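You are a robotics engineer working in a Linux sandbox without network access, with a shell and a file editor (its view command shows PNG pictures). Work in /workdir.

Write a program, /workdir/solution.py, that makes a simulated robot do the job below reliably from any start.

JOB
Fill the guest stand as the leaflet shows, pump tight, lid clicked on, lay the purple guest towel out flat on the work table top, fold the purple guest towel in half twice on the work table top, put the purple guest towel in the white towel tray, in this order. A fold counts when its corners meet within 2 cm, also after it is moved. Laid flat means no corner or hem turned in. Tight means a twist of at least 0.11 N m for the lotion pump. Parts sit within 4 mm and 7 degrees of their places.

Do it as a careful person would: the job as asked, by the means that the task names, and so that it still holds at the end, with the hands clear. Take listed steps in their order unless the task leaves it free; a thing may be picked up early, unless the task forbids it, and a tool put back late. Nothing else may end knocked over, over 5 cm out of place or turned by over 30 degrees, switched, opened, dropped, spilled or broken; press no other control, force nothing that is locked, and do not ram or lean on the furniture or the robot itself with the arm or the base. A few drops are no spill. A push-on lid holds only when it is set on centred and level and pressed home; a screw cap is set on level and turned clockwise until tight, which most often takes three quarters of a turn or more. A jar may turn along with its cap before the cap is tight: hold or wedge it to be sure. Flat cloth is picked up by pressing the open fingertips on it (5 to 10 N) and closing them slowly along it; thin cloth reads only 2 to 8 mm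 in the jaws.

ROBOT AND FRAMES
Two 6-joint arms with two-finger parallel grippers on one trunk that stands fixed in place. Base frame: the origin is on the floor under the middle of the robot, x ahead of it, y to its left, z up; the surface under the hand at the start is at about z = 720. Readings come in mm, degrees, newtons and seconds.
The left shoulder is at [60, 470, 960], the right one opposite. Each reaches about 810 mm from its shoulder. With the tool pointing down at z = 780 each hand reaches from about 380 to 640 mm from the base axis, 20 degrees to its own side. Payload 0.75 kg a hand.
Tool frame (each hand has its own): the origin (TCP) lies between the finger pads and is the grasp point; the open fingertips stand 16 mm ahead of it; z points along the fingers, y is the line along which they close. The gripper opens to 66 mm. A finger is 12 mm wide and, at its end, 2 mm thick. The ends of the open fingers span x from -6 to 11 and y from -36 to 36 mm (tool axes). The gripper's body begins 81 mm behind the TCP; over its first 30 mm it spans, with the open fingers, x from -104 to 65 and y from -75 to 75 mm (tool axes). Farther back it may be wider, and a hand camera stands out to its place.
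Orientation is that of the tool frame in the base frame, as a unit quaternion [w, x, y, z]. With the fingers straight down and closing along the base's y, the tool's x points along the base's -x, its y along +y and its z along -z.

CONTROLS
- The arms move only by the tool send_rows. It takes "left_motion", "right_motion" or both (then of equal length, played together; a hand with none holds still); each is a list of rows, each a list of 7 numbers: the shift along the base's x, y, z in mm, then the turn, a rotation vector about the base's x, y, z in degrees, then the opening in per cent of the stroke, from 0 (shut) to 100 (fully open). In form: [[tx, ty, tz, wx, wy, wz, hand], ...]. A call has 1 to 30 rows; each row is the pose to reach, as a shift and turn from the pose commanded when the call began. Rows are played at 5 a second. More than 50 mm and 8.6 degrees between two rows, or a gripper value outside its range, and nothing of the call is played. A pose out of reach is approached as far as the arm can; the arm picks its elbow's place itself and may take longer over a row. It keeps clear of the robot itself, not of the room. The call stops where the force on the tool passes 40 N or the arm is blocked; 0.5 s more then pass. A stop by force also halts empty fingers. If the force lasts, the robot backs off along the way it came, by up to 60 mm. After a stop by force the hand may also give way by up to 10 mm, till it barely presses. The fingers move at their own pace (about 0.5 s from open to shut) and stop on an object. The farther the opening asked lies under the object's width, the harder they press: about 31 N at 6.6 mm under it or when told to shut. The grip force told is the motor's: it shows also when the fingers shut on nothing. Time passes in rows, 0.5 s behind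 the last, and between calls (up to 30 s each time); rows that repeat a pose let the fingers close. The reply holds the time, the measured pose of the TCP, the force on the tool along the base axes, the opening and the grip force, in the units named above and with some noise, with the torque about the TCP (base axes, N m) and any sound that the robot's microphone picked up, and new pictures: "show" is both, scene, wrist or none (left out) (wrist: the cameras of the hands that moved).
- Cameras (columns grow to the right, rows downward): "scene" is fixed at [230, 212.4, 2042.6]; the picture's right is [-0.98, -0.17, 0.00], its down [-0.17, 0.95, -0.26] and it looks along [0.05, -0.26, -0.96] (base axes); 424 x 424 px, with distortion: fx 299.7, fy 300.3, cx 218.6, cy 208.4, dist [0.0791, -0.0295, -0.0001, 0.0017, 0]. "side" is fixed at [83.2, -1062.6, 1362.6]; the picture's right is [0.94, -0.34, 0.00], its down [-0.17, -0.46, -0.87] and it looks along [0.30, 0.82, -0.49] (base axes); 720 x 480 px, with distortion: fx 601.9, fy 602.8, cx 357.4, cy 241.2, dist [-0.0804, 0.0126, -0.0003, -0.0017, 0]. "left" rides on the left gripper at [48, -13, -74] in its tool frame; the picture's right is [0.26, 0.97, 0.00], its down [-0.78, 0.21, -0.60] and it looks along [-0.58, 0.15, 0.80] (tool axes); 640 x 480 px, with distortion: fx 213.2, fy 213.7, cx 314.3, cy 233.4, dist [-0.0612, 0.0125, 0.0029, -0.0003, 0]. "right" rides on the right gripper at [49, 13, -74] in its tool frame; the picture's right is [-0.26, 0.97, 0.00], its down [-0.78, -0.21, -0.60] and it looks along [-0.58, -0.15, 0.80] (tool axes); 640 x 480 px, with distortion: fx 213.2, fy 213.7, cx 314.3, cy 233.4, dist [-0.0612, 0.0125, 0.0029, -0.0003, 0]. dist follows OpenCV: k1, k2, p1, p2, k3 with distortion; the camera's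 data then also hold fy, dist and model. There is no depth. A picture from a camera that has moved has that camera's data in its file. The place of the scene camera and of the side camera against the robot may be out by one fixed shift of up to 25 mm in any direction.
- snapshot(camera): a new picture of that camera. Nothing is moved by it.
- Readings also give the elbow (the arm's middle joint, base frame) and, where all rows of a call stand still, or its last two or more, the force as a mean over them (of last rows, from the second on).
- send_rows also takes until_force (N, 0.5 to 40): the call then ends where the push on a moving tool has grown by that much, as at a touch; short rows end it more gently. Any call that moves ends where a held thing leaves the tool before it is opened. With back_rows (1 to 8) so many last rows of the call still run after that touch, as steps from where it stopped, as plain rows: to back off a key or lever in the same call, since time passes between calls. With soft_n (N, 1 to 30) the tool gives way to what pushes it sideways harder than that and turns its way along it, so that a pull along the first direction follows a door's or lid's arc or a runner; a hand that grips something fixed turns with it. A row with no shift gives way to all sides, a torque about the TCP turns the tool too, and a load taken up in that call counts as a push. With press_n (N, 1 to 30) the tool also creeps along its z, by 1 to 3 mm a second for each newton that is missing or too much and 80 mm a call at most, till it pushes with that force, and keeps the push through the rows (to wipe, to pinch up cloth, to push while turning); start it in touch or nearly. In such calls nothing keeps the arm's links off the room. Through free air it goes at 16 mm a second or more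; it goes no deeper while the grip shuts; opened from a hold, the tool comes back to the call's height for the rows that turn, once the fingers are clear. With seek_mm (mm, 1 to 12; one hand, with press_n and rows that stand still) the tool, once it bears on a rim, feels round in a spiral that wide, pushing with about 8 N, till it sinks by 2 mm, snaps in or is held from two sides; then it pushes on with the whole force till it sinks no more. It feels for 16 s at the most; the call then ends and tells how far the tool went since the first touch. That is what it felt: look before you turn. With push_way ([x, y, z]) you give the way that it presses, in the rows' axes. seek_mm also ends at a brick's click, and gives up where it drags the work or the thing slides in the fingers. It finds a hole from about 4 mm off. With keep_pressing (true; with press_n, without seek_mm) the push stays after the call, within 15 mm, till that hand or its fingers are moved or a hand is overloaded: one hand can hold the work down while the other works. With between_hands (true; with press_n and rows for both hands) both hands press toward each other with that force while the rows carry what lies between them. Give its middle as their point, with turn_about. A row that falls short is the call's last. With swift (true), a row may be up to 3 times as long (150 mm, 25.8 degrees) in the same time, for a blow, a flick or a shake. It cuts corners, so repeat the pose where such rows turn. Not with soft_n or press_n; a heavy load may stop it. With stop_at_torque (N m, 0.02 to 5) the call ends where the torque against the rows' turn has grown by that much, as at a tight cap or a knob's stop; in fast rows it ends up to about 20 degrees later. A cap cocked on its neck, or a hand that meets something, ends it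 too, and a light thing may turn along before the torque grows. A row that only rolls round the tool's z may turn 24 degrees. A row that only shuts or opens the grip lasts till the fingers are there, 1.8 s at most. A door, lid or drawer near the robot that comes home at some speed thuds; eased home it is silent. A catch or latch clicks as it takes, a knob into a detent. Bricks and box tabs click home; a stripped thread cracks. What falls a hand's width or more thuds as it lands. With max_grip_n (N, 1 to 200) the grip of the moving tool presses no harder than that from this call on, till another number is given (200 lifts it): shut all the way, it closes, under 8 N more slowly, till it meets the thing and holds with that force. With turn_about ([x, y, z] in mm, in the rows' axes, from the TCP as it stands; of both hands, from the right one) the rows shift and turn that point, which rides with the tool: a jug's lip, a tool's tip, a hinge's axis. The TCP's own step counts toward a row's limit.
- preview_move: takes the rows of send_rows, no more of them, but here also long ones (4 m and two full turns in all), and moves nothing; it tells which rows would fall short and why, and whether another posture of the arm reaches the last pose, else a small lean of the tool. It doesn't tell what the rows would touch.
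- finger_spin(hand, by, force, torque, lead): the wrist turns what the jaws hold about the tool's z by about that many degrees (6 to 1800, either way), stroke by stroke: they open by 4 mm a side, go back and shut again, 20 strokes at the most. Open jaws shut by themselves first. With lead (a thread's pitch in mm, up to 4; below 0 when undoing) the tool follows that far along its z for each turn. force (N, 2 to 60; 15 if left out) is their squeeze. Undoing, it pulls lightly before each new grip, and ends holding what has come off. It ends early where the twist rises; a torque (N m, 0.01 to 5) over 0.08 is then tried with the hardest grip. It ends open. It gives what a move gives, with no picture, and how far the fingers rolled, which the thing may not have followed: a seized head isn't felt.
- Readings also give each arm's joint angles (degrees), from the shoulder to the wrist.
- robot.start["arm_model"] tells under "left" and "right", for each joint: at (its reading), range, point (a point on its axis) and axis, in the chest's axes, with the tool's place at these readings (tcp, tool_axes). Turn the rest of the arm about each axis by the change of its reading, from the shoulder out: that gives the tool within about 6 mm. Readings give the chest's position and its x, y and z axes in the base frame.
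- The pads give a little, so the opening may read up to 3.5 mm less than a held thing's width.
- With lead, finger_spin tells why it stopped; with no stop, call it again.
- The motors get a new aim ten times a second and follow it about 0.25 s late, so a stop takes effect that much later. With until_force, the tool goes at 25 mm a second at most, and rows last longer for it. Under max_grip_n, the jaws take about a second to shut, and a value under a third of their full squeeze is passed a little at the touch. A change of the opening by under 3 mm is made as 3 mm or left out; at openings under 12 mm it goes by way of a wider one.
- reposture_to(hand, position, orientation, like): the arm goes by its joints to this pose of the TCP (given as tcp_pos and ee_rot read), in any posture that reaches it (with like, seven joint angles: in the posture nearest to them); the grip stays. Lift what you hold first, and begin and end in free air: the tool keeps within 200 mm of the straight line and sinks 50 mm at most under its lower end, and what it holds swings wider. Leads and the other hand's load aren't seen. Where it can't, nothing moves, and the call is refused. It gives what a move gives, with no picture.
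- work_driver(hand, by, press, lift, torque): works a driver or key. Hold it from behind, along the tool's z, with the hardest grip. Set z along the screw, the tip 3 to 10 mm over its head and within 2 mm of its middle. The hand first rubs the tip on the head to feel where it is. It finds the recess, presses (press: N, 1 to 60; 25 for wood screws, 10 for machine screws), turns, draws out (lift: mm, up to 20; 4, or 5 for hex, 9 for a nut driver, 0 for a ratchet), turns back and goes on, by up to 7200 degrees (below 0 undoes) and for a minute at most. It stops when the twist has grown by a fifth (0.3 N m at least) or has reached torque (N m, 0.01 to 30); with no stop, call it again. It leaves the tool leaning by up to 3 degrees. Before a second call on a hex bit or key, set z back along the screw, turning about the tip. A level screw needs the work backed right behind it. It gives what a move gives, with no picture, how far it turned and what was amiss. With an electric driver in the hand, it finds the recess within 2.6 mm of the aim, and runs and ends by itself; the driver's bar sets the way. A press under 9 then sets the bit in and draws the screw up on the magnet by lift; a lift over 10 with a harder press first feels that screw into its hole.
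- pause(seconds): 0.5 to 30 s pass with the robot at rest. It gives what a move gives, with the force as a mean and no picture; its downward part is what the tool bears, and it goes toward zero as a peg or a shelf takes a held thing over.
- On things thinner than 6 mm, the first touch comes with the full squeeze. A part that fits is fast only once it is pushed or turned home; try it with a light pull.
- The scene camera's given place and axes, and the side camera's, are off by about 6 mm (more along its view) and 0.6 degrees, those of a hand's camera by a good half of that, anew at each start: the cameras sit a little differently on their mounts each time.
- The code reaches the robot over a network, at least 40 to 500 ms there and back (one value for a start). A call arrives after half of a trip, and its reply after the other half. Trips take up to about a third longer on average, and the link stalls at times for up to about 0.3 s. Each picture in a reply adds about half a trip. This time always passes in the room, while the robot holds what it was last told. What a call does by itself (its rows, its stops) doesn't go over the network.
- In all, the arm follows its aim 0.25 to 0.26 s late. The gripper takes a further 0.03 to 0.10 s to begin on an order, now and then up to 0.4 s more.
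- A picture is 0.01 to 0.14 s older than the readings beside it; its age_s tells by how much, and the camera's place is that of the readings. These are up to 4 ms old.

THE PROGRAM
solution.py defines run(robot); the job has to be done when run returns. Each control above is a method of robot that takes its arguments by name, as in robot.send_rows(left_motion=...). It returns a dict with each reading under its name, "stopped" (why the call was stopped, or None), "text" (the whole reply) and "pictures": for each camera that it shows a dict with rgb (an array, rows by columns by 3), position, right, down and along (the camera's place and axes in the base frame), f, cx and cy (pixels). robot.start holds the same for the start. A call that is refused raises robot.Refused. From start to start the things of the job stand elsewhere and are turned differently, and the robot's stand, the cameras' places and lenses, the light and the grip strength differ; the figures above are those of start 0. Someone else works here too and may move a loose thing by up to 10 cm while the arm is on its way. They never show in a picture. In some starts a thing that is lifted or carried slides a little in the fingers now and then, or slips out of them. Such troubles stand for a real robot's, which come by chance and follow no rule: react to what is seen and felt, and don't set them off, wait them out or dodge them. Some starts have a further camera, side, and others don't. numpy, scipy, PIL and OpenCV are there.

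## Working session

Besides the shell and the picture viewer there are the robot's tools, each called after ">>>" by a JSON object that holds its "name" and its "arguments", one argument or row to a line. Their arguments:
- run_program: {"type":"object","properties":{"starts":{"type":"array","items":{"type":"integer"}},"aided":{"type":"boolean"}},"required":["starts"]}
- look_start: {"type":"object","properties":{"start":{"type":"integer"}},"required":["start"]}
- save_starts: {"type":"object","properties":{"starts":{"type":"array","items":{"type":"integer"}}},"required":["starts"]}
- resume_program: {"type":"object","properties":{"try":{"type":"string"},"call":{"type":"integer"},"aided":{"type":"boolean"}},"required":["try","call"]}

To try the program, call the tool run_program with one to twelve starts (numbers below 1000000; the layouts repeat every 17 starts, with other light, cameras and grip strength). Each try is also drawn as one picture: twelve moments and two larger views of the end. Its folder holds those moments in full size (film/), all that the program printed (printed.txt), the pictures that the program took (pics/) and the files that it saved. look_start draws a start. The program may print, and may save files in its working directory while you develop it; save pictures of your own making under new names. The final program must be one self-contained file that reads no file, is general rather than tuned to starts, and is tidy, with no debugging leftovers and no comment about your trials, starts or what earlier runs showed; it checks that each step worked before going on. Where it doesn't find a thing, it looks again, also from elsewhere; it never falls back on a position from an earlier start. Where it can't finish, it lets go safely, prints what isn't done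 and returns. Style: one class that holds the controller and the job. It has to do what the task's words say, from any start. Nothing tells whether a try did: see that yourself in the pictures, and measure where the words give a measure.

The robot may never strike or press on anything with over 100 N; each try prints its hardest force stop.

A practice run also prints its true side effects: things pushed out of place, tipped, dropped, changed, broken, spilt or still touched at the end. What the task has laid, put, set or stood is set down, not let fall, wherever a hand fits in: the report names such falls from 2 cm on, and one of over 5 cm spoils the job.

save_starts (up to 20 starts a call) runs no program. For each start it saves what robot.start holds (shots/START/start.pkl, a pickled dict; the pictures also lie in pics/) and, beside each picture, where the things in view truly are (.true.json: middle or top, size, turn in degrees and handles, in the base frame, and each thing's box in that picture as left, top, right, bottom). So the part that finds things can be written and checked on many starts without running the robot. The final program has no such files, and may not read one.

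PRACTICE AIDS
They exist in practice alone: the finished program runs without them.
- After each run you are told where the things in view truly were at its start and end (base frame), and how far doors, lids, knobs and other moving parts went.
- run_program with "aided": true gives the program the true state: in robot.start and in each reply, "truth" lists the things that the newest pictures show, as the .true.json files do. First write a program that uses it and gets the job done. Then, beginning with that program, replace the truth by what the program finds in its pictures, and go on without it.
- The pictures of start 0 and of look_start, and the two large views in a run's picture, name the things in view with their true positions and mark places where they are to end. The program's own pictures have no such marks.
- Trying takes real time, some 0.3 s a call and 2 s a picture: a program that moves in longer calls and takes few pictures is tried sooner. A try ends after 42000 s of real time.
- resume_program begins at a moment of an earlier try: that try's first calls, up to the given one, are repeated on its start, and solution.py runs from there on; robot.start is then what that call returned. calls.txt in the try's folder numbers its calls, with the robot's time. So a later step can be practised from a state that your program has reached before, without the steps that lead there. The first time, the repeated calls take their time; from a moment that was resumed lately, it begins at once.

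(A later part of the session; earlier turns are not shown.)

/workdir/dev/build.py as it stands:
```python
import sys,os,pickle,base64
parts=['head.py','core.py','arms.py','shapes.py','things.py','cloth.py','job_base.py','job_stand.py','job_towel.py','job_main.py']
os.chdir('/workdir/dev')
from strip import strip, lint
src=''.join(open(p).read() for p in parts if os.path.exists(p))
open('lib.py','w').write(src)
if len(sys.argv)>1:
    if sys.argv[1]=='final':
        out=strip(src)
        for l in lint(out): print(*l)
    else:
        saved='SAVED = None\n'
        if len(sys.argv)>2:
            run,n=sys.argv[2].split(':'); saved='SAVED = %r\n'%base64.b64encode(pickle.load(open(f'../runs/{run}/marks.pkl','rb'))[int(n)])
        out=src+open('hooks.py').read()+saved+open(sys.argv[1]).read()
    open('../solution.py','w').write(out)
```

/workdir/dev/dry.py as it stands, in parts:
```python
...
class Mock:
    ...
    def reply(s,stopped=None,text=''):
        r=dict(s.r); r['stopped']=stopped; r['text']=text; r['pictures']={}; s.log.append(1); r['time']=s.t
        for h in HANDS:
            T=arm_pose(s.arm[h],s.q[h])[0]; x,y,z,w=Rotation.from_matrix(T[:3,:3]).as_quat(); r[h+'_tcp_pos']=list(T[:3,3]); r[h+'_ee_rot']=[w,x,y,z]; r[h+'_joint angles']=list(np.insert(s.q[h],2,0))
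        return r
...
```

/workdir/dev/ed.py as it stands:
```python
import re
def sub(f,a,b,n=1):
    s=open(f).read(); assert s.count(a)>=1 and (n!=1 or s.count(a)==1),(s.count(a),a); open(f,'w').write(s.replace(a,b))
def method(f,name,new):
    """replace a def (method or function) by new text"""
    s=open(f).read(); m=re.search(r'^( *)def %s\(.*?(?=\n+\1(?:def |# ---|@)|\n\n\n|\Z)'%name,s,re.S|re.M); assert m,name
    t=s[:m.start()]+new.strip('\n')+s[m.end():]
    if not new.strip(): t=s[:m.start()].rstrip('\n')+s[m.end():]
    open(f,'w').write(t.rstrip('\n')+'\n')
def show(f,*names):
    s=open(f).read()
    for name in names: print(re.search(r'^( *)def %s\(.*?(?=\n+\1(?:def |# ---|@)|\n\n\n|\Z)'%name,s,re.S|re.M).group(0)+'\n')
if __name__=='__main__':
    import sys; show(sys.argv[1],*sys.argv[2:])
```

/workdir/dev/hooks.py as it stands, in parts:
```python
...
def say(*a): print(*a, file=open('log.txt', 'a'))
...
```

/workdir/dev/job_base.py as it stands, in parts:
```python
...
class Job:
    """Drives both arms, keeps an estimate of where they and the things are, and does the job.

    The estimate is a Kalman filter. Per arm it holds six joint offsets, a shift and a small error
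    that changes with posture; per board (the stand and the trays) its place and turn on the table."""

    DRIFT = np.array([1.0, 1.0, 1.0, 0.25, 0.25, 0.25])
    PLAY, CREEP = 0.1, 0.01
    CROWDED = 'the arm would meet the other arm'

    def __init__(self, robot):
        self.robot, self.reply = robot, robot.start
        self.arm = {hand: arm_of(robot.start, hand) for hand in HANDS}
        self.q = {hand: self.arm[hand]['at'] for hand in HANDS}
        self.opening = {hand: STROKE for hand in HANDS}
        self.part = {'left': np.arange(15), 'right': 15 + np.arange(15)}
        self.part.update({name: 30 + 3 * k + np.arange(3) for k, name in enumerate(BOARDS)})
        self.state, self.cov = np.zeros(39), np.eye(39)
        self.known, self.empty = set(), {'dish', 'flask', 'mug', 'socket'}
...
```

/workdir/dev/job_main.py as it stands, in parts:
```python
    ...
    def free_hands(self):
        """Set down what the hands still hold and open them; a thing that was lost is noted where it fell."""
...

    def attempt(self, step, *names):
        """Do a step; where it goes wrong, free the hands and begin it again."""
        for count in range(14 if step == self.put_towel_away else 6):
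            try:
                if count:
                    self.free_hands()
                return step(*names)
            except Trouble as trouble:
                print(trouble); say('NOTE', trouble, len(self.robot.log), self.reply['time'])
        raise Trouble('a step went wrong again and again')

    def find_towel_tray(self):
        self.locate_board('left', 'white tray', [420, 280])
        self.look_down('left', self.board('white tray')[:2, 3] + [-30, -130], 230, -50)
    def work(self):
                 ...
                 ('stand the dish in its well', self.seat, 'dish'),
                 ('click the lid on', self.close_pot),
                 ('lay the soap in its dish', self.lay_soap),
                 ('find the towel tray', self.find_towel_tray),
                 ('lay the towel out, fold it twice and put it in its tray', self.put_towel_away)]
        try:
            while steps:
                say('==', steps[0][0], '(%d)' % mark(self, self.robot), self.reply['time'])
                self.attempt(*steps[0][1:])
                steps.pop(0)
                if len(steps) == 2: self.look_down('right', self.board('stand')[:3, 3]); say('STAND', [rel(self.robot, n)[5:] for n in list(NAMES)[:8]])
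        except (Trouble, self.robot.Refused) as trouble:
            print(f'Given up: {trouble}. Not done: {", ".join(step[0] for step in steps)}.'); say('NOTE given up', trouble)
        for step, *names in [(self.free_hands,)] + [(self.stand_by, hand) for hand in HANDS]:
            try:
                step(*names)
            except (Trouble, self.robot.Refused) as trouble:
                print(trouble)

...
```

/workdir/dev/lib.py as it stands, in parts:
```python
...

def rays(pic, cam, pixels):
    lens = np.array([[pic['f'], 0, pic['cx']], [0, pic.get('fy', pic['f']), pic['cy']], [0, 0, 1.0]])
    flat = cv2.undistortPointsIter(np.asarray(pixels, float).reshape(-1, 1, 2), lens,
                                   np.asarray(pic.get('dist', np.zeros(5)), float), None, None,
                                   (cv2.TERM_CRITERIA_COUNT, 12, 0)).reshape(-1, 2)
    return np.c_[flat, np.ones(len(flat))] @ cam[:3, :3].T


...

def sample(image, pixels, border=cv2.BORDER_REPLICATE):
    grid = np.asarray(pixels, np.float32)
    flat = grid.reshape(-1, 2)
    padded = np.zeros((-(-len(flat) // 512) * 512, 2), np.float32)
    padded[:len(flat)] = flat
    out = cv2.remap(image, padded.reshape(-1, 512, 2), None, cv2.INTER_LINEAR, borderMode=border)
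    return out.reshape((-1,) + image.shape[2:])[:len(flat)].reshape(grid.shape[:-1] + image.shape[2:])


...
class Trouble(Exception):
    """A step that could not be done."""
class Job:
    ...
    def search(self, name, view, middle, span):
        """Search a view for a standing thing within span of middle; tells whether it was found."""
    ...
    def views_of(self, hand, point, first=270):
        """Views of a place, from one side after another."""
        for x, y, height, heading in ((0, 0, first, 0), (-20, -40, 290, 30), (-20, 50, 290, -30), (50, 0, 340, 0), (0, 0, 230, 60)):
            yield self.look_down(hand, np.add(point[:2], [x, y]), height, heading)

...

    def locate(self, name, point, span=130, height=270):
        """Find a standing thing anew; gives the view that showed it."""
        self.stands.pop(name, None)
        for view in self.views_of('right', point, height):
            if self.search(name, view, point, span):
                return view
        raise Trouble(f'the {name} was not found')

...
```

```bash
cd /workdir/dev && cat > p_final1.py <<'EOF'
from ed import *
import re
s=open('core.py').read()
a=s.index('def rays('); b=s.index('def sample(')
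open('devonly.py','w').write('\n\n'+s[a:b].rstrip()+'\n')
open('core.py','w').write(s[:a]+s[b:])
sub('build.py',"open('lib.py','w').write(src)","open('lib.py','w').write(src+open('devonly.py').read())")
method('job_stand.py','locate','''    def locate(self, name, point, span=130, height=270):
        """Find a standing thing anew, in ever wider circles round point; gives the view that showed it."""
        for count, view in enumerate(self.views_of('right', point, height)):
            if self.search(name, view, point, span + 25 * count):
                return view
        raise Trouble(f'the {name} was not found')
''')
EOF
PYTHONPATH=. python p_final1.py; python ed.py job_stand.py locate search; grep -n "locate(" job_*.py
```

```text
    def locate(self, name, point, span=130, height=270):
        """Find a standing thing anew, in ever wider circles round point; gives the view that showed it."""
        for count, view in enumerate(self.views_of('right', point, height)):
            if self.search(name, view, point, span + 25 * count):
                return view
        raise Trouble(f'the {name} was not found')

    def search(self, name, view, middle, span):
        """Search a view for a standing thing within span of middle; tells whether it was found."""
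        steps = np.arange(-span, span, 3.0)
        feet = np.stack(np.meshgrid(middle[0] + steps, middle[1] + steps, TABLE), -1).reshape(-1, 3)
        feet[:, 2] = self.ground(feet) + PUMP_FOOT * (name == 'pump')
        for x, y, radius, _, _ in self.cylinders([name, 'holder']):
            feet = feet[np.hypot(feet[:, 0] - x, feet[:, 1] - y) > radius + THINGS[name].solids[0][0] - 6]
        if name == 'pump':
            feet = feet[self.over('blue tray', feet, -10)]
        guesses = round_guesses(THINGS[name], view, feet, 5) if len(feet) else []
        fits = [(score, *self.check(name, view, foot)) for score, foot in guesses]
        _, foot, share = max(fits, key=lambda fit: fit[2] + 0.5 * fit[0], default=(0, None, 0))
        if share > 0.45:
            self.note(name, foot)
        return share > 0.45

job_stand.py:85:    def locate(self, name, point, span=130, height=270):
job_stand.py:103:                self.locate(name, self.board(board)[:3, 3], 220)
job_stand.py:215:            self.locate(name, foot)
job_stand.py:464:        view = self.locate('pump', self.where('pump'), 110, 210)
```

```bash
cd /workdir/dev && cat > p_final2.py <<'EOF'
from ed import *
method('job_main.py','attempt','''    def attempt(self, step, *names):
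        """Do a step; where it goes wrong, free the hands and begin it again."""
        for count in range(14 if step == self.put_towel_away else 6):
            if self.reply['time'] > self.PATIENCE:
                break
            try:
                if count:
                    self.free_hands()
                return step(*names)
            except Trouble as trouble:
                print(trouble); say('NOTE', trouble, len(self.robot.log), self.reply['time'])
        raise Trouble('a step went wrong again and again')
''')
sub('job_base.py',"    CROWDED = 'the arm would meet the other arm'\n","    CROWDED = 'the arm would meet the other arm'\n    PATIENCE = 4500.0    # seconds after which no step is begun again\n")
sub('job_main.py',"""                self.attempt(*steps[0][1:])
                steps.pop(0)
""","""                self.attempt(*steps[0][1:])
                print(f'Done after {self.reply["time"]:.0f} s: {steps.pop(0)[0]}.')
""")
EOF
PYTHONPATH=. python p_final2.py; python build.py final; (timeout 500 python dry.py 0 1 | tail -5; timeout 300 python dry2.py 0 1 | tail -5); python -c "import ast;ast.parse(open('../solution.py').read())"; cp ../solution.py ../final_v1.py; tail -75 ../solution.py
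```

```text
unused top []
unused methods ['__init__']
unknown attrs []
fit_mount unused ['c']
0 340 brush:j4=85 | pot:L8 | dish:clr-1 | lid:L7
1 345 brush:j4=85 | pot:L8 | dish:clr-1 | lid:L7
True
NOTE stowed [178. 144.] [ 74.  90. 720.]
NOTE layers 2 7 84
{'left': array([494.,  40.]), 'right': array([ 294., -150.])} 32.55764119219941
ok 430.3999999999999 7.795133298
                raise Trouble("the towel's layers have shifted")
            if self.over('white tray', np.c_[outline, np.full(len(outline), TABLE)], 2).all():
                return
        raise Trouble('the towel would not go into the tray')

    def put_towel_away(self):
        self.fold_towel()
        self.stow_towel()

    # ------------------------------------------------------------ the whole job

    def free_hands(self):
        """Set down what the hands still hold and open them; a thing that was lost is noted where it fell."""
        if not self.load:
            self.put_down()
        elif not self.holds():
            self.note(self.load, np.r_[self.load_foot()[:2], self.ground(self.load_foot())])
            self.load = None
            self.grip({'right': STROKE})
        elif self.load not in ('pump', 'brush'):
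            self.move('right', lifted(self.pose('right'), 20), speed=40)
            self.set_aside(self.spare_spot(self.load))
        elif self.load == 'pump' and np.linalg.norm(self.load_foot() - self.place_of('pump')) < 25:
            self.let_go()
        else:
            self.put_back()

    def attempt(self, step, *names):
        """Do a step; where it goes wrong, free the hands and begin it again."""
        for count in range(14 if step == self.put_towel_away else 6):
            if self.reply['time'] > self.PATIENCE:
                break
            try:
                if count:
                    self.free_hands()
                return step(*names)
            except Trouble as trouble:
                print(trouble)
        raise Trouble('a step went wrong again and again')

    def find_towel_tray(self):
        self.locate_board('left', 'white tray', [420, 280])
        self.look_down('left', self.board('white tray')[:2, 3] + [-30, -130], 230, -50)

    def work(self):
        steps = [('find the things', self.survey),
                 ('stand the mug in its well', self.seat, 'mug'),
                 ('stand the flask in its well', self.seat, 'flask'),
                 ('set the pump on the flask', self.set_pump),
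                 ('screw the pump tight', self.screw_pump),
                 ('turn the nozzle to the front', self.face_nozzle),
                 ('take the lid off the stand', self.park, 'lid'),
                 ('stand the toothbrush in its socket', self.stand_brush),
                 ('turn the bristles', self.face_bristles),
                 ('stand the pot in its well', self.seat, 'pot'),
                 ('stand the dish in its well', self.seat, 'dish'),
                 ('click the lid on', self.close_pot),
                 ('lay the soap in its dish', self.lay_soap),
                 ('find the towel tray', self.find_towel_tray),
                 ('lay the towel out, fold it twice and put it in its tray', self.put_towel_away)]
        try:
            while steps:
                self.attempt(*steps[0][1:])
                print(f'Done after {self.reply["time"]:.0f} s: {steps.pop(0)[0]}.')
        except (Trouble, self.robot.Refused) as trouble:
            print(f'Given up: {trouble}. Not done: {", ".join(step[0] for step in steps)}.')
        for step, *names in [(self.free_hands,)] + [(self.stand_by, hand) for hand in HANDS]:
            try:
                step(*names)
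            except (Trouble, self.robot.Refused) as trouble:
                print(trouble)


def run(robot):
    Job(robot).work()
```

>>> {"name": "run_program", "arguments": {
  "starts": [200,201,202,203,204,205,206,207,208,209,210,211]
}}

```text
start 200: the program ran to its end; ended at 258 s after 94 calls; force stops 0; side effects: none; picture: runs/060_start200/film.png
truly, at the start (base frame, mm): guest stand middle [460.0, -490.0, 745.0], turned -90.0 degrees; round soap dish middle [325.0, -415.0, 739.0], turned -90.0 degrees; round rose soap middle [260.0, -415.0, 736.0], turned -90.0 degrees; tooth mug middle [326.0, -488.0, 763.0], turned -90.0 degrees; guest toothbrush middle [225.0, -506.0, 736.0], turned 0.0 degrees; lotion flask middle [261.0, -472.0, 763.0], turned -90.0 degrees; cotton wool pot middle [266.0, -533.0, 745.0], turned -90.0 degrees; lotion pump middle [318.0, -570.0, 759.0], turned -90.0 degrees; wooden pot lid middle [428.0, -542.0, 756.0], turned -90.0 degrees; purple guest towel middle [376.0, -170.0, 739.0], its own corners [[294.0, -81.0, 724.0], [369.0, -193.0, 723.0], [294.0, -280.0, 723.0], [506.0, -142.0, 723.0]], 30% lying open; work table top top [550.0, -138.0, 720.0], turned -90.0 degrees; guest towel tray top [363.0, 159.0, 725.0], turned -92.0 degrees; toiletries tray middle [278.0, -490.0, 745.0], turned -90.0 degrees; white towel tray middle [363.0, 159.0, 735.0], turned -92.0 degrees
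truly, at the end (base frame, mm): guest stand middle [460.0, -490.0, 745.0], turned -90.0 degrees; round soap dish middle [325.0, -415.0, 739.0], turned -90.0 degrees; round rose soap middle [260.0, -415.0, 736.0], turned -90.0 degrees; tooth mug middle [488.0, -493.0, 768.0], turned -91.0 degrees; guest toothbrush middle [225.0, -506.0, 736.0], turned 0.0 degrees; lotion flask middle [487.0, -430.0, 773.0], turned -75.0 degrees; cotton wool pot middle [266.0, -533.0, 745.0], turned -90.0 degrees; lotion pump middle [318.0, -570.0, 759.0], turned -90.0 degrees; wooden pot lid middle [428.0, -542.0, 756.0], turned -90.0 degrees; purple guest towel middle [376.0, -170.0, 739.0], its own corners [[294.0, -81.0, 724.0], [369.0, -193.0, 723.0], [294.0, -280.0, 723.0], [506.0, -142.0, 723.0]], 30% lying open; work table top top [550.0, -138.0, 720.0], turned -90.0 degrees; guest towel tray top [363.0, 159.0, 725.0], turned -92.0 degrees; toiletries tray middle [278.0, -490.0, 745.0], turned -90.0 degrees; white towel tray middle [363.0, 159.0, 735.0], turned -92.0 degrees
Done after 10 s: find the things.
Done after 44 s: stand the mug in its well.
the flask is not in its place
the flask was not found
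the flask was not found
the flask was not found
the flask was not found
the flask was not found
Given up: a step went wrong again and again. Not done: stand the flask in its well, set the pump on the flask, screw the pump tight, turn the nozzle to the front, take the lid off the stand, stand the toothbrush in its socket, turn the bristles, stand the pot in its well, stand the dish in its well, click the lid on, lay the soap in its dish, find the towel tray, lay the towel out, fold it twice and put it in its tray.

start 201: the program ran to its end; ended at 919 s after 358 calls; force stops 0; side effects: none; picture: runs/060_start201/film.png
truly, at the start (base frame, mm): guest stand middle [510.0, -390.0, 745.0], turned -90.0 degrees; round soap dish middle [363.0, -325.0, 739.0], turned -87.0 degrees; round rose soap middle [298.0, -328.0, 736.0], turned -87.0 degrees; tooth mug middle [368.0, -398.0, 763.0], turned -87.0 degrees; guest toothbrush middle [268.0, -420.0, 736.0], turned 3.0 degrees; lotion flask middle [302.0, -385.0, 763.0], turned -87.0 degrees; cotton wool pot middle [310.0, -446.0, 745.0], turned -87.0 degrees; lotion pump middle [364.0, -480.0, 759.0], turned -87.0 degrees; wooden pot lid middle [478.0, -442.0, 756.0], turned -90.0 degrees; purple guest towel middle [426.0, -70.0, 739.0], its own corners [[344.0, 19.0, 724.0], [419.0, -93.0, 723.0], [344.0, -180.0, 723.0], [556.0, -42.0, 723.0]], 30% lying open; work table top top [600.0, -38.0, 720.0], turned -90.0 degrees; guest towel tray top [429.0, 293.0, 725.0], turned -103.0 degrees; toiletries tray middle [320.0, -402.0, 745.0], turned -87.0 degrees
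truly, at the end (base frame, mm): guest stand middle [510.0, -390.0, 745.0], turned -90.0 degrees; round soap dish middle [477.0, -348.0, 744.0], turned -87.0 degrees; round rose soap middle [477.0, -348.0, 760.0], turned -97.0 degrees; tooth mug middle [539.0, -393.0, 768.0], turned -87.0 degrees; guest toothbrush middle [545.0, -467.0, 807.0], turned -90.0 degrees; lotion flask middle [541.0, -319.0, 768.0], turned -128.0 degrees; cotton wool pot middle [479.0, -441.0, 750.0], turned -59.0 degrees; lotion pump middle [536.0, -319.0, 795.0], turned -91.0 degrees; wooden pot lid middle [479.0, -441.0, 774.0], turned -8.0 degrees; purple guest towel middle [424.0, 299.0, 738.0], its own corners [[335.0, 252.0, 740.0], [337.0, 234.0, 738.0], [334.0, 241.0, 730.0], [334.0, 251.0, 750.0]], 26% lying open; work table top top [600.0, -38.0, 720.0], turned -90.0 degrees; guest towel tray top [429.0, 293.0, 725.0], turned -103.0 degrees; toiletries tray middle [320.0, -402.0, 745.0], turned -87.0 degrees; white towel tray middle [429.0, 293.0, 735.0], turned -103.0 degrees
Done after 11 s: find the things.
Done after 42 s: stand the mug in its well.
Done after 82 s: stand the flask in its well.
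Done after 137 s: set the pump on the flask.
Done after 221 s: screw the pump tight.
Done after 244 s: turn the nozzle to the front.
Done after 268 s: take the lid off the stand.
Done after 339 s: stand the toothbrush in its socket.
Done after 423 s: turn the bristles.
Done after 454 s: stand the pot in its well.
Done after 483 s: stand the dish in its well.
Done after 515 s: click the lid on.
Done after 540 s: lay the soap in its dish.
Done after 546 s: find the towel tray.
Done after 916 s: lay the towel out, fold it twice and put it in its tray.

start 202: the program ran to its end; ended at 1573 s after 602 calls; force stops 0; side effects: none; picture: runs/060_start202/film.png
truly, at the start (base frame, mm): guest stand middle [460.0, -390.0, 745.0], turned -90.0 degrees; round soap dish middle [326.0, -322.0, 739.0], turned -91.0 degrees; round rose soap middle [261.0, -321.0, 736.0], turned -91.0 degrees; tooth mug middle [325.0, -395.0, 763.0], turned -91.0 degrees; guest toothbrush middle [224.0, -411.0, 736.0], turned -1.0 degrees; lotion flask middle [261.0, -378.0, 763.0], turned -91.0 degrees; cotton wool pot middle [264.0, -439.0, 745.0], turned -91.0 degrees; lotion pump middle [315.0, -477.0, 759.0], turned -91.0 degrees; wooden pot lid middle [428.0, -442.0, 756.0], turned -90.0 degrees; purple guest towel middle [376.0, -70.0, 739.0], its own corners [[294.0, 19.0, 724.0], [369.0, -93.0, 723.0], [294.0, -180.0, 723.0], [506.0, -42.0, 723.0]], 30% lying open; work table top top [550.0, -38.0, 720.0], turned -90.0 degrees; guest towel tray top [389.0, 272.0, 725.0], turned -73.0 degrees; toiletries tray middle [277.0, -397.0, 745.0], turned -91.0 degrees; white towel tray middle [389.0, 272.0, 735.0], turned -73.0 degrees
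truly, at the end (base frame, mm): guest stand middle [460.0, -390.0, 745.0], turned -90.0 degrees; round soap dish middle [427.0, -348.0, 744.0], turned -91.0 degrees; round rose soap middle [425.0, -348.0, 760.0], turned -91.0 degrees; tooth mug middle [489.0, -392.0, 768.0], turned -91.0 degrees; guest toothbrush middle [497.0, -467.0, 807.0], turned -90.0 degrees; lotion flask middle [491.0, -319.0, 768.0], turned -125.0 degrees; cotton wool pot middle [429.0, -442.0, 750.0], turned 160.0 degrees; lotion pump middle [486.0, -319.0, 795.0], turned -93.0 degrees; wooden pot lid middle [429.0, -442.0, 774.0], turned 51.0 degrees; purple guest towel middle [388.0, 273.0, 738.0], its own corners [[342.0, 184.0, 747.0], [346.0, 170.0, 730.0], [345.0, 174.0, 736.0], [350.0, 176.0, 743.0]], 26% lying open; work table top top [550.0, -38.0, 720.0], turned -90.0 degrees; guest towel tray top [389.0, 272.0, 725.0], turned -73.0 degrees; toiletries tray middle [277.0, -396.0, 745.0], turned -91.0 degrees; white towel tray middle [389.0, 272.0, 735.0], turned -73.0 degrees
Done after 10 s: find the things.
Done after 37 s: stand the mug in its well.
Done after 72 s: stand the flask in its well.
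Done after 127 s: set the pump on the flask.
Done after 231 s: screw the pump tight.
Done after 245 s: turn the nozzle to the front.
Done after 267 s: take the lid off the stand.
Done after 332 s: stand the toothbrush in its socket.
Done after 362 s: turn the bristles.
Done after 392 s: stand the pot in its well.
Done after 417 s: stand the dish in its well.
Done after 455 s: click the lid on.
Done after 481 s: lay the soap in its dish.
Done after 486 s: find the towel tray.
Done after 1569 s: lay the towel out, fold it twice and put it in its tray.

start 203: the program ran to its end; ended at 1539 s after 568 calls; force stops 0; side effects: none; picture: runs/060_start203/film.png
truly, at the start (base frame, mm): guest stand middle [560.0, -340.0, 745.0], turned -90.0 degrees; round soap dish middle [425.0, -265.0, 739.0], turned -90.0 degrees; round rose soap middle [360.0, -265.0, 736.0], turned -90.0 degrees; tooth mug middle [426.0, -338.0, 763.0], turned -90.0 degrees; guest toothbrush middle [325.0, -356.0, 736.0], turned 0.0 degrees; lotion flask middle [361.0, -322.0, 763.0], turned -90.0 degrees; cotton wool pot middle [366.0, -383.0, 745.0], turned -90.0 degrees; lotion pump middle [418.0, -420.0, 759.0], turned -90.0 degrees; wooden pot lid middle [528.0, -392.0, 756.0], turned -90.0 degrees; purple guest towel middle [476.0, -20.0, 739.0], its own corners [[394.0, 69.0, 724.0], [469.0, -43.0, 723.0], [394.0, -130.0, 723.0], [606.0, 8.0, 723.0]], 30% lying open; work table top top [650.0, 12.0, 720.0], turned -90.0 degrees; guest towel tray top [482.0, 339.0, 725.0], turned -86.0 degrees; toiletries tray middle [378.0, -340.0, 745.0], turned -90.0 degrees
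truly, at the end (base frame, mm): guest stand middle [559.0, -340.0, 745.0], turned -90.0 degrees; round soap dish middle [526.0, -297.0, 744.0], turned -91.0 degrees; round rose soap middle [526.0, -299.0, 760.0], turned -90.0 degrees; tooth mug middle [588.0, -343.0, 768.0], turned -90.0 degrees; guest toothbrush middle [596.0, -418.0, 807.0], turned -90.0 degrees; lotion flask middle [590.0, -270.0, 768.0], turned 107.0 degrees; cotton wool pot middle [527.0, -392.0, 750.0], turned 162.0 degrees; lotion pump middle [585.0, -269.0, 795.0], turned -92.0 degrees; wooden pot lid middle [527.0, -392.0, 774.0], turned 40.0 degrees; purple guest towel middle [483.0, 345.0, 738.0], its own corners [[420.0, 269.0, 741.0], [414.0, 262.0, 736.0], [413.0, 259.0, 731.0], [408.0, 272.0, 755.0]], 26% lying open; work table top top [650.0, 12.0, 720.0], turned -90.0 degrees; guest towel tray top [482.0, 339.0, 725.0], turned -86.0 degrees; toiletries tray middle [378.0, -340.0, 745.0], turned -90.0 degrees; white towel tray middle [482.0, 339.0, 735.0], turned -86.0 degrees
Done after 10 s: find the things.
Done after 40 s: stand the mug in its well.
Done after 74 s: stand the flask in its well.
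Done after 133 s: set the pump on the flask.
Done after 208 s: screw the pump tight.
Done after 231 s: turn the nozzle to the front.
Done after 251 s: take the lid off the stand.
Done after 322 s: stand the toothbrush in its socket.
Done after 379 s: turn the bristles.
Done after 410 s: stand the pot in its well.
Done after 439 s: stand the dish in its well.
Done after 472 s: click the lid on.
Done after 495 s: lay the soap in its dish.
Done after 501 s: find the towel tray.
a corner of the towel could not be taken
a corner of the towel could not be taken
a corner of the towel could not be taken
a corner of the towel could not be taken
a corner of the towel could not be taken
the second fold came out crooked
a corner of the towel could not be taken
Done after 1536 s: lay the towel out, fold it twice and put it in its tray.

start 204: the program ran to its end; ended at 2783 s after 960 calls; force stops 1, the hardest at 40 N; side effects: none; picture: runs/060_start204/film.png
truly, at the start (base frame, mm): guest stand middle [510.0, -390.0, 745.0], turned -90.0 degrees; round soap dish middle [369.0, -325.0, 739.0], turned -94.0 degrees; round rose soap middle [304.0, -321.0, 736.0], turned -94.0 degrees; tooth mug middle [365.0, -398.0, 763.0], turned -94.0 degrees; guest toothbrush middle [263.0, -408.0, 736.0], turned -4.0 degrees; lotion flask middle [301.0, -378.0, 763.0], turned -94.0 degrees; cotton wool pot middle [302.0, -439.0, 745.0], turned -94.0 degrees; lotion pump middle [351.0, -479.0, 759.0], turned -94.0 degrees; wooden pot lid middle [478.0, -442.0, 756.0], turned -90.0 degrees; purple guest towel middle [426.0, -70.0, 739.0], its own corners [[344.0, 19.0, 724.0], [419.0, -93.0, 723.0], [344.0, -180.0, 723.0], [556.0, -42.0, 723.0]], 30%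 lying open; work table top top [600.0, -38.0, 720.0], turned -90.0 degrees; guest towel tray top [456.0, 278.0, 725.0], turned -85.0 degrees; toiletries tray middle [317.0, -397.0, 745.0], turned -94.0 degrees; white towel tray middle [456.0, 278.0, 735.0], turned -85.0 degrees
truly, at the end (base frame, mm): guest stand middle [508.0, -391.0, 745.0], turned -89.0 degrees; round soap dish middle [474.0, -350.0, 744.0], turned -94.0 degrees; round rose soap middle [475.0, -350.0, 760.0], turned -104.0 degrees; tooth mug middle [538.0, -393.0, 768.0], turned -94.0 degrees; guest toothbrush middle [544.0, -467.0, 807.0], turned -90.0 degrees; lotion flask middle [539.0, -319.0, 768.0], turned 154.0 degrees; cotton wool pot middle [477.0, -443.0, 750.0], turned -64.0 degrees; lotion pump middle [533.0, -319.0, 795.0], turned -89.0 degrees; wooden pot lid middle [477.0, -443.0, 774.0], turned -96.0 degrees; purple guest towel middle [476.0, 281.0, 738.0], its own corners [[412.0, 195.0, 736.0], [427.0, 188.0, 734.0], [424.0, 188.0, 728.0], [412.0, 199.0, 755.0]], 26% lying open; work table top top [600.0, -38.0, 720.0], turned -90.0 degrees; guest towel tray top [456.0, 278.0, 725.0], turned -85.0 degrees; toiletries tray middle [317.0, -397.0, 745.0], turned -94.0 degrees; white towel tray middle [456.0, 278.0, 735.0], turned -85.0 degrees
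Done after 19 s: find the things.
Done after 51 s: stand the mug in its well.
Done after 88 s: stand the flask in its well.
Done after 148 s: set the pump on the flask.
Done after 229 s: screw the pump tight.
Done after 251 s: turn the nozzle to the front.
Done after 276 s: take the lid off the stand.
Done after 349 s: stand the toothbrush in its socket.
Done after 384 s: turn the bristles.
Done after 415 s: stand the pot in its well.
Done after 445 s: stand the dish in its well.
Done after 476 s: click the lid on.
Done after 501 s: lay the soap in its dish.
Done after 506 s: find the towel tray.
a corner of the towel could not be taken
the second fold came out crooked
the second fold came out crooked
the towel slipped
Done after 2780 s: lay the towel out, fold it twice and put it in its tray.

start 205: the program ran to its end; ended at 1044 s after 423 calls; force stops 0; side effects: none; picture: runs/060_start205/film.png
truly, at the start (base frame, mm): guest stand middle [510.0, -390.0, 745.0], turned -90.0 degrees; round soap dish middle [375.0, -315.0, 739.0], turned -90.0 degrees; round rose soap middle [310.0, -315.0, 736.0], turned -90.0 degrees; tooth mug middle [376.0, -388.0, 763.0], turned -90.0 degrees; guest toothbrush middle [275.0, -406.0, 736.0], turned 0.0 degrees; lotion flask middle [311.0, -372.0, 763.0], turned -90.0 degrees; cotton wool pot middle [316.0, -433.0, 745.0], turned -90.0 degrees; lotion pump middle [368.0, -470.0, 759.0], turned -90.0 degrees; wooden pot lid middle [478.0, -442.0, 756.0], turned -90.0 degrees; purple guest towel middle [426.0, -70.0, 739.0], its own corners [[344.0, 19.0, 724.0], [419.0, -93.0, 723.0], [344.0, -180.0, 723.0], [556.0, -42.0, 723.0]], 30% lying open; work table top top [600.0, -38.0, 720.0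], turned -90.0 degrees; guest towel tray top [403.0, 280.0, 725.0], turned -89.0 degrees; toiletries tray middle [328.0, -390.0, 745.0], turned -90.0 degrees; white towel tray middle [403.0, 280.0, 735.0], turned -89.0 degrees
truly, at the end (base frame, mm): guest stand middle [509.0, -390.0, 745.0], turned -90.0 degrees; round soap dish middle [475.0, -348.0, 744.0], turned -90.0 degrees; round rose soap middle [472.0, -349.0, 760.0], turned -100.0 degrees; tooth mug middle [537.0, -393.0, 768.0], turned -89.0 degrees; guest toothbrush middle [545.0, -469.0, 807.0], turned -90.0 degrees; lotion flask middle [539.0, -319.0, 768.0], turned -113.0 degrees; cotton wool pot middle [477.0, -443.0, 750.0], turned -117.0 degrees; lotion pump middle [533.0, -319.0, 796.0], turned -92.0 degrees; wooden pot lid middle [477.0, -443.0, 774.0], turned 43.0 degrees; purple guest towel middle [407.0, 291.0, 738.0], its own corners [[342.0, 209.0, 742.0], [349.0, 204.0, 734.0], [347.0, 204.0, 729.0], [346.0, 207.0, 747.0]], 26% lying open; work table top top [600.0, -38.0, 720.0], turned -90.0 degrees; guest towel tray top [403.0, 280.0, 725.0], turned -89.0 degrees; toiletries tray middle [328.0, -391.0, 745.0], turned -90.0 degrees; white towel tray middle [403.0, 280.0, 735.0], turned -89.0 degrees
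Done after 10 s: find the things.
Done after 41 s: stand the mug in its well.
Done after 75 s: stand the flask in its well.
Done after 133 s: set the pump on the flask.
Done after 220 s: screw the pump tight.
Done after 241 s: turn the nozzle to the front.
Done after 268 s: take the lid off the stand.
Done after 348 s: stand the toothbrush in its socket.
Done after 381 s: turn the bristles.
Done after 408 s: stand the pot in its well.
Done after 434 s: stand the dish in its well.
Done after 468 s: click the lid on.
Done after 495 s: lay the soap in its dish.
Done after 500 s: find the towel tray.
Done after 1041 s: lay the towel out, fold it twice and put it in its tray.

start 206: the program ran to its end; ended at 1439 s after 501 calls; force stops 0; side effects: none; picture: runs/060_start206/film.png
truly, at the start (base frame, mm): guest stand middle [510.0, -440.0, 745.0], turned -90.0 degrees; round soap dish middle [373.0, -388.0, 739.0], turned -94.0 degrees; round rose soap middle [308.0, -383.0, 736.0], turned -94.0 degrees; tooth mug middle [369.0, -460.0, 763.0], turned -94.0 degrees; guest toothbrush middle [267.0, -470.0, 736.0], turned -4.0 degrees; lotion flask middle [305.0, -440.0, 763.0], turned -94.0 degrees; cotton wool pot middle [306.0, -501.0, 745.0], turned -94.0 degrees; lotion pump middle [354.0, -542.0, 759.0], turned -94.0 degrees; wooden pot lid middle [478.0, -492.0, 756.0], turned -90.0 degrees; purple guest towel middle [426.0, -120.0, 739.0], its own corners [[344.0, -31.0, 724.0], [419.0, -143.0, 723.0], [344.0, -230.0, 723.0], [556.0, -92.0, 723.0]], 30% lying open; work table top top [600.0, -88.0, 720.0], turned -90.0 degrees; guest towel tray top [414.0, 245.0, 725.0], turned -58.0 degrees; toiletries tray middle [321.0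, -459.0, 745.0], turned -94.0 degrees; white towel tray middle [414.0, 245.0, 735.0], turned -58.0 degrees
truly, at the end (base frame, mm): guest stand middle [510.0, -440.0, 745.0], turned -90.0 degrees; round soap dish middle [476.0, -398.0, 744.0], turned -95.0 degrees; round rose soap middle [474.0, -399.0, 760.0], turned -105.0 degrees; tooth mug middle [539.0, -443.0, 768.0], turned -94.0 degrees; guest toothbrush middle [546.0, -518.0, 807.0], turned -88.0 degrees; lotion flask middle [541.0, -369.0, 768.0], turned 173.0 degrees; cotton wool pot middle [479.0, -492.0, 750.0], turned -114.0 degrees; lotion pump middle [535.0, -369.0, 796.0], turned -92.0 degrees; wooden pot lid middle [479.0, -492.0, 774.0], turned -91.0 degrees; purple guest towel middle [424.0, 249.0, 738.0], its own corners [[405.0, 143.0, 728.0], [399.0, 151.0, 753.0], [408.0, 142.0, 743.0], [405.0, 142.0, 738.0]], 26% lying open; work table top top [600.0, -88.0, 720.0], turned -90.0 degrees; guest towel tray top [414.0, 245.0, 725.0], turned -58.0 degrees; toiletries tray middle [321.0, -459.0, 745.0], turned -94.0 degrees; white towel tray middle [414.0, 245.0, 735.0], turned -58.0 degrees
Done after 13 s: find the things.
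Done after 47 s: stand the mug in its well.
Done after 85 s: stand the flask in its well.
Done after 155 s: set the pump on the flask.
Done after 271 s: screw the pump tight.
Done after 291 s: turn the nozzle to the front.
Done after 316 s: take the lid off the stand.
Done after 409 s: stand the toothbrush in its socket.
Done after 449 s: turn the bristles.
Done after 484 s: stand the pot in its well.
Done after 514 s: stand the dish in its well.
Done after 548 s: click the lid on.
Done after 582 s: lay the soap in its dish.
Done after 588 s: find the towel tray.
Done after 1434 s: lay the towel out, fold it twice and put it in its tray.

start 207: the program ran to its end; ended at 973 s after 372 calls; force stops 0; side effects: none; picture: runs/060_start207/film.png
truly, at the start (base frame, mm): guest stand middle [510.0, -340.0, 745.0], turned -90.0 degrees; round soap dish middle [367.0, -277.0, 739.0], turned -89.0 degrees; round rose soap middle [302.0, -278.0, 736.0], turned -89.0 degrees; tooth mug middle [369.0, -350.0, 763.0], turned -89.0 degrees; guest toothbrush middle [268.0, -369.0, 736.0], turned 1.0 degrees; lotion flask middle [304.0, -335.0, 763.0], turned -89.0 degrees; cotton wool pot middle [310.0, -396.0, 745.0], turned -89.0 degrees; lotion pump middle [362.0, -432.0, 759.0], turned -89.0 degrees; wooden pot lid middle [478.0, -392.0, 756.0], turned -90.0 degrees; purple guest towel middle [426.0, -20.0, 739.0], its own corners [[344.0, 69.0, 724.0], [419.0, -43.0, 723.0], [344.0, -130.0, 723.0], [556.0, 8.0, 723.0]], 30% lying open; work table top top [600.0, 12.0, 720.0], turned -90.0 degrees; guest towel tray top [449.0, 334.0, 725.0], turned -99.0 degrees; toiletries tray middle [321.0, -353.0, 745.0], turned -89.0 degrees
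truly, at the end (base frame, mm): guest stand middle [510.0, -340.0, 745.0], turned -90.0 degrees; round soap dish middle [477.0, -297.0, 744.0], turned -89.0 degrees; round rose soap middle [476.0, -299.0, 760.0], turned -96.0 degrees; tooth mug middle [539.0, -344.0, 768.0], turned -89.0 degrees; guest toothbrush middle [545.0, -417.0, 807.0], turned -90.0 degrees; lotion flask middle [541.0, -269.0, 768.0], turned -127.0 degrees; cotton wool pot middle [478.0, -392.0, 750.0], turned -47.0 degrees; lotion pump middle [535.0, -269.0, 795.0], turned -93.0 degrees; wooden pot lid middle [478.0, -392.0, 774.0], turned 57.0 degrees; purple guest towel middle [449.0, 347.0, 738.0], its own corners [[366.0, 288.0, 741.0], [366.0, 277.0, 737.0], [365.0, 281.0, 728.0], [371.0, 279.0, 748.0]], 26% lying open; work table top top [600.0, 12.0, 720.0], turned -90.0 degrees; guest towel tray top [449.0, 334.0, 725.0], turned -99.0 degrees; toiletries tray middle [321.0, -353.0, 745.0], turned -89.0 degrees; white towel tray middle [449.0, 334.0, 735.0], turned -99.0 degrees
Done after 11 s: find the things.
Done after 40 s: stand the mug in its well.
Done after 75 s: stand the flask in its well.
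Done after 137 s: set the pump on the flask.
Done after 252 s: screw the pump tight.
Done after 273 s: turn the nozzle to the front.
Done after 296 s: take the lid off the stand.
Done after 373 s: stand the toothbrush in its socket.
Done after 408 s: turn the bristles.
Done after 472 s: stand the pot in its well.
Done after 504 s: stand the dish in its well.
Done after 556 s: click the lid on.
Done after 582 s: lay the soap in its dish.
Done after 589 s: find the towel tray.
a corner of the towel could not be taken
Done after 970 s: lay the towel out, fold it twice and put it in its tray.

start 208: the program ran to its end; ended at 459 s after 199 calls; force stops 0; side effects: none; picture: runs/060_start208/film.png
truly, at the start (base frame, mm): guest stand middle [460.0, -390.0, 745.0], turned -90.0 degrees; round soap dish middle [309.0, -333.0, 739.0], turned -85.0 degrees; round rose soap middle [244.0, -338.0, 736.0], turned -85.0 degrees; tooth mug middle [316.0, -406.0, 763.0], turned -85.0 degrees; guest toothbrush middle [217.0, -432.0, 736.0], turned 5.0 degrees; lotion flask middle [250.0, -395.0, 763.0], turned -85.0 degrees; cotton wool pot middle [260.0, -455.0, 745.0], turned -85.0 degrees; lotion pump middle [314.0, -488.0, 759.0], turned -85.0 degrees; wooden pot lid middle [428.0, -442.0, 756.0], turned -90.0 degrees; purple guest towel middle [376.0, -70.0, 739.0], its own corners [[294.0, 19.0, 724.0], [369.0, -93.0, 723.0], [294.0, -180.0, 723.0], [506.0, -42.0, 723.0]], 30% lying open; work table top top [550.0, -38.0, 720.0], turned -90.0 degrees; guest towel tray top [352.0, 260.0, 725.0], turned -85.0 degrees; toiletries tray middle [268.0, -412.0, 745.0], turned -85.0 degrees; white towel tray middle [352.0, 260.0, 735.0], turned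 -85.0 degrees
truly, at the end (base frame, mm): guest stand middle [460.0, -390.0, 745.0], turned -90.0 degrees; round soap dish middle [309.0, -332.0, 739.0], turned -85.0 degrees; round rose soap middle [244.0, -338.0, 736.0], turned -85.0 degrees; tooth mug middle [489.0, -394.0, 768.0], turned -85.0 degrees; guest toothbrush middle [217.0, -445.0, 735.0], turned 1.0 degrees; lotion flask middle [490.0, -320.0, 768.0], turned -53.0 degrees; cotton wool pot middle [260.0, -482.0, 745.0], turned -84.0 degrees; lotion pump middle [485.0, -320.0, 796.0], turned -93.0 degrees; wooden pot lid middle [321.0, -443.0, 737.0], turned -180.0 degrees; purple guest towel middle [376.0, -70.0, 739.0], its own corners [[294.0, 19.0, 724.0], [369.0, -93.0, 723.0], [294.0, -180.0, 723.0], [506.0, -42.0, 723.0]], 30% lying open; work table top top [550.0, -38.0, 720.0], turned -90.0 degrees; guest towel tray top [352.0, 260.0, 725.0], turned -85.0 degrees; white towel tray middle [352.0, 260.0, 735.0], turned -85.0 degrees; toiletries tray middle [268.0, -411.0, 745.0], turned -85.0 degrees
Done after 11 s: find the things.
Done after 43 s: stand the mug in its well.
Done after 75 s: stand the flask in its well.
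Done after 144 s: set the pump on the flask.
Done after 267 s: screw the pump tight.
Done after 316 s: turn the nozzle to the front.
Done after 341 s: take the lid off the stand.
the brush has tipped in the fingers
there is no room for the hand
there is no room for the hand
there is no room for the hand
there is no room for the hand
there is no room for the hand
Given up: a step went wrong again and again. Not done: stand the toothbrush in its socket, turn the bristles, stand the pot in its well, stand the dish in its well, click the lid on, lay the soap in its dish, find the towel tray, lay the towel out, fold it twice and put it in its tray.

start 209: the program ran to its end; ended at 833 s after 340 calls; force stops 0; side effects: none; picture: runs/060_start209/film.png
truly, at the start (base frame, mm): guest stand middle [460.0, -390.0, 745.0], turned -90.0 degrees; round soap dish middle [325.0, -315.0, 739.0], turned -90.0 degrees; round rose soap middle [260.0, -315.0, 736.0], turned -90.0 degrees; tooth mug middle [326.0, -388.0, 763.0], turned -90.0 degrees; guest toothbrush middle [225.0, -406.0, 736.0], turned 0.0 degrees; lotion flask middle [261.0, -372.0, 763.0], turned -90.0 degrees; cotton wool pot middle [266.0, -433.0, 745.0], turned -90.0 degrees; lotion pump middle [318.0, -470.0, 759.0], turned -90.0 degrees; wooden pot lid middle [428.0, -442.0, 756.0], turned -90.0 degrees; purple guest towel middle [376.0, -70.0, 739.0], its own corners [[294.0, 19.0, 724.0], [369.0, -93.0, 723.0], [294.0, -180.0, 723.0], [506.0, -42.0, 723.0]], 30% lying open; work table top top [550.0, -38.0, 720.0], turned -90.0 degrees; guest towel tray top [403.0, 285.0, 725.0], turned -123.0 degrees; toiletries tray middle [278.0, -390.0, 745.0], turned -90.0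 degrees; white towel tray middle [403.0, 285.0, 735.0], turned -123.0 degrees
truly, at the end (base frame, mm): guest stand middle [460.0, -390.0, 745.0], turned -90.0 degrees; round soap dish middle [427.0, -348.0, 744.0], turned -90.0 degrees; round rose soap middle [425.0, -347.0, 760.0], turned -100.0 degrees; tooth mug middle [487.0, -393.0, 768.0], turned -90.0 degrees; guest toothbrush middle [496.0, -467.0, 807.0], turned -90.0 degrees; lotion flask middle [490.0, -319.0, 768.0], turned -121.0 degrees; cotton wool pot middle [429.0, -442.0, 750.0], turned 157.0 degrees; lotion pump middle [485.0, -319.0, 796.0], turned -91.0 degrees; wooden pot lid middle [429.0, -442.0, 774.0], turned 40.0 degrees; purple guest towel middle [411.0, 299.0, 737.0], its own corners [[313.0, 275.0, 747.0], [305.0, 269.0, 728.0], [303.0, 273.0, 735.0], [311.0, 263.0, 739.0]], 27% lying open; work table top top [550.0, -38.0, 720.0], turned -90.0 degrees; guest towel tray top [406.0, 289.0, 725.0], turned -124.0 degrees; toiletries tray middle [278.0, -390.0, 745.0], turned -90.0 degrees; white towel tray middle [406.0, 289.0, 735.0], turned -124.0 degrees
Done after 10 s: find the things.
Done after 39 s: stand the mug in its well.
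Done after 71 s: stand the flask in its well.
Done after 123 s: set the pump on the flask.
Done after 198 s: screw the pump tight.
Done after 220 s: turn the nozzle to the front.
Done after 239 s: take the lid off the stand.
Done after 306 s: stand the toothbrush in its socket.
Done after 334 s: turn the bristles.
Done after 381 s: stand the pot in its well.
Done after 410 s: stand the dish in its well.
Done after 448 s: click the lid on.
Done after 471 s: lay the soap in its dish.
Done after 476 s: find the towel tray.
a corner of the towel could not be taken
Done after 830 s: lay the towel out, fold it twice and put it in its tray.

start 210: the program ran to its end; ended at 1548 s after 571 calls; force stops 0; side effects: none; picture: runs/060_start210/film.png
truly, at the start (base frame, mm): guest stand middle [560.0, -390.0, 745.0], turned -90.0 degrees; round soap dish middle [416.0, -316.0, 739.0], turned -89.0 degrees; round rose soap middle [351.0, -317.0, 736.0], turned -89.0 degrees; tooth mug middle [419.0, -389.0, 763.0], turned -89.0 degrees; guest toothbrush middle [318.0, -409.0, 736.0], turned 1.0 degrees; lotion flask middle [354.0, -374.0, 763.0], turned -89.0 degrees; cotton wool pot middle [360.0, -435.0, 745.0], turned -89.0 degrees; lotion pump middle [412.0, -471.0, 759.0], turned -89.0 degrees; wooden pot lid middle [528.0, -442.0, 756.0], turned -90.0 degrees; purple guest towel middle [476.0, -70.0, 739.0], its own corners [[394.0, 19.0, 724.0], [469.0, -93.0, 723.0], [394.0, -180.0, 723.0], [606.0, -42.0, 723.0]], 30% lying open; work table top top [650.0, -38.0, 720.0], turned -90.0 degrees; guest towel tray top [455.0, 297.0, 725.0], turned -102.0 degrees; toiletries tray middle [371.0, -392.0, 745.0], turned -89.0 degrees
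truly, at the end (base frame, mm): guest stand middle [559.0, -390.0, 745.0], turned -90.0 degrees; round soap dish middle [525.0, -348.0, 744.0], turned -99.0 degrees; round rose soap middle [525.0, -348.0, 760.0], turned -99.0 degrees; tooth mug middle [589.0, -393.0, 768.0], turned -89.0 degrees; guest toothbrush middle [595.0, -469.0, 807.0], turned -89.0 degrees; lotion flask middle [590.0, -321.0, 768.0], turned 152.0 degrees; cotton wool pot middle [528.0, -442.0, 750.0], turned -61.0 degrees; lotion pump middle [584.0, -321.0, 795.0], turned -92.0 degrees; wooden pot lid middle [528.0, -442.0, 774.0], turned 46.0 degrees; purple guest towel middle [461.0, 303.0, 737.0], its own corners [[384.0, 233.0, 742.0], [382.0, 223.0, 735.0], [382.0, 228.0, 729.0], [387.0, 238.0, 751.0]], 26% lying open; work table top top [650.0, -38.0, 720.0], turned -90.0 degrees; guest towel tray top [455.0, 297.0, 725.0], turned -102.0 degrees; toiletries tray middle [371.0, -392.0, 745.0], turned -89.0 degrees; white towel tray middle [455.0, 297.0, 735.0], turned -102.0 degrees
Done after 11 s: find the things.
Done after 38 s: stand the mug in its well.
Done after 66 s: stand the flask in its well.
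Done after 120 s: set the pump on the flask.
Done after 230 s: screw the pump tight.
Done after 276 s: turn the nozzle to the front.
Done after 302 s: take the lid off the stand.
the right arm was stopped: stopped in row 6 (right hand): the held thing left the tool; the commanded pose is now the measured one
Done after 411 s: stand the toothbrush in its socket.
Done after 446 s: turn the bristles.
Done after 475 s: stand the pot in its well.
Done after 503 s: stand the dish in its well.
Done after 538 s: click the lid on.
Done after 563 s: lay the soap in its dish.
Done after 569 s: find the towel tray.
the second fold came out crooked
Done after 1545 s: lay the towel out, fold it twice and put it in its tray.

start 211: the program ran to its end; ended at 834 s after 349 calls; force stops 0; side effects: none; picture: runs/060_start211/film.png
truly, at the start (base frame, mm): guest stand middle [560.0, -390.0, 745.0], turned -90.0 degrees; round soap dish middle [412.0, -334.0, 739.0], turned -89.0 degrees; round rose soap middle [347.0, -336.0, 736.0], turned -89.0 degrees; tooth mug middle [415.0, -407.0, 763.0], turned -89.0 degrees; guest toothbrush middle [314.0, -427.0, 736.0], turned 1.0 degrees; lotion flask middle [349.0, -393.0, 763.0], turned -89.0 degrees; cotton wool pot middle [356.0, -454.0, 745.0], turned -89.0 degrees; lotion pump middle [408.0, -489.0, 759.0], turned -89.0 degrees; wooden pot lid middle [528.0, -442.0, 756.0], turned -90.0 degrees; purple guest towel middle [476.0, -70.0, 739.0], its own corners [[394.0, 19.0, 724.0], [469.0, -93.0, 723.0], [394.0, -180.0, 723.0], [606.0, -42.0, 723.0]], 30% lying open; work table top top [650.0, -38.0, 720.0], turned -90.0 degrees; guest towel tray top [488.0, 303.0, 725.0], turned -114.0 degrees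; toiletries tray middle [367.0, -410.0, 745.0], turned -89.0 degrees; muddy handkerchief middle [147.0, -782.0, 761.0], its own corners [[267.0, -702.0, 761.0], [74.0, -662.0, 761.0], [33.0, -857.0, 761.0], [226.0, -897.0, 761.0]], 100% lying open
truly, at the end (base frame, mm): guest stand middle [560.0, -390.0, 745.0], turned -90.0 degrees; round soap dish middle [527.0, -348.0, 744.0], turned -89.0 degrees; round rose soap middle [528.0, -349.0, 760.0], turned -98.0 degrees; tooth mug middle [589.0, -392.0, 768.0], turned -89.0 degrees; guest toothbrush middle [595.0, -468.0, 807.0], turned -90.0 degrees; lotion flask middle [591.0, -321.0, 768.0], turned -115.0 degrees; cotton wool pot middle [529.0, -441.0, 750.0], turned -63.0 degrees; lotion pump middle [585.0, -320.0, 795.0], turned -95.0 degrees; wooden pot lid middle [529.0, -441.0, 774.0], turned 49.0 degrees; purple guest towel middle [488.0, 310.0, 737.0], its own corners [[396.0, 266.0, 741.0], [393.0, 261.0, 735.0], [390.0, 260.0, 728.0], [397.0, 270.0, 750.0]], 26% lying open; work table top top [650.0, -38.0, 720.0], turned -90.0 degrees; guest towel tray top [488.0, 303.0, 725.0], turned -114.0 degrees; toiletries tray middle [367.0, -410.0, 745.0], turned -89.0 degrees; white towel tray middle [488.0, 303.0, 735.0], turned -114.0 degrees
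Done after 12 s: find the things.
Done after 36 s: stand the mug in its well.
Done after 70 s: stand the flask in its well.
Done after 124 s: set the pump on the flask.
Done after 236 s: screw the pump tight.
Done after 251 s: turn the nozzle to the front.
Done after 274 s: take the lid off the stand.
Done after 346 s: stand the toothbrush in its socket.
Done after 381 s: turn the bristles.
Done after 409 s: stand the pot in its well.
Done after 436 s: stand the dish in its well.
Done after 469 s: click the lid on.
Done after 497 s: lay the soap in its dish.
Done after 502 s: find the towel tray.
Done after 831 s: lay the towel out, fold it twice and put it in its tray.
```

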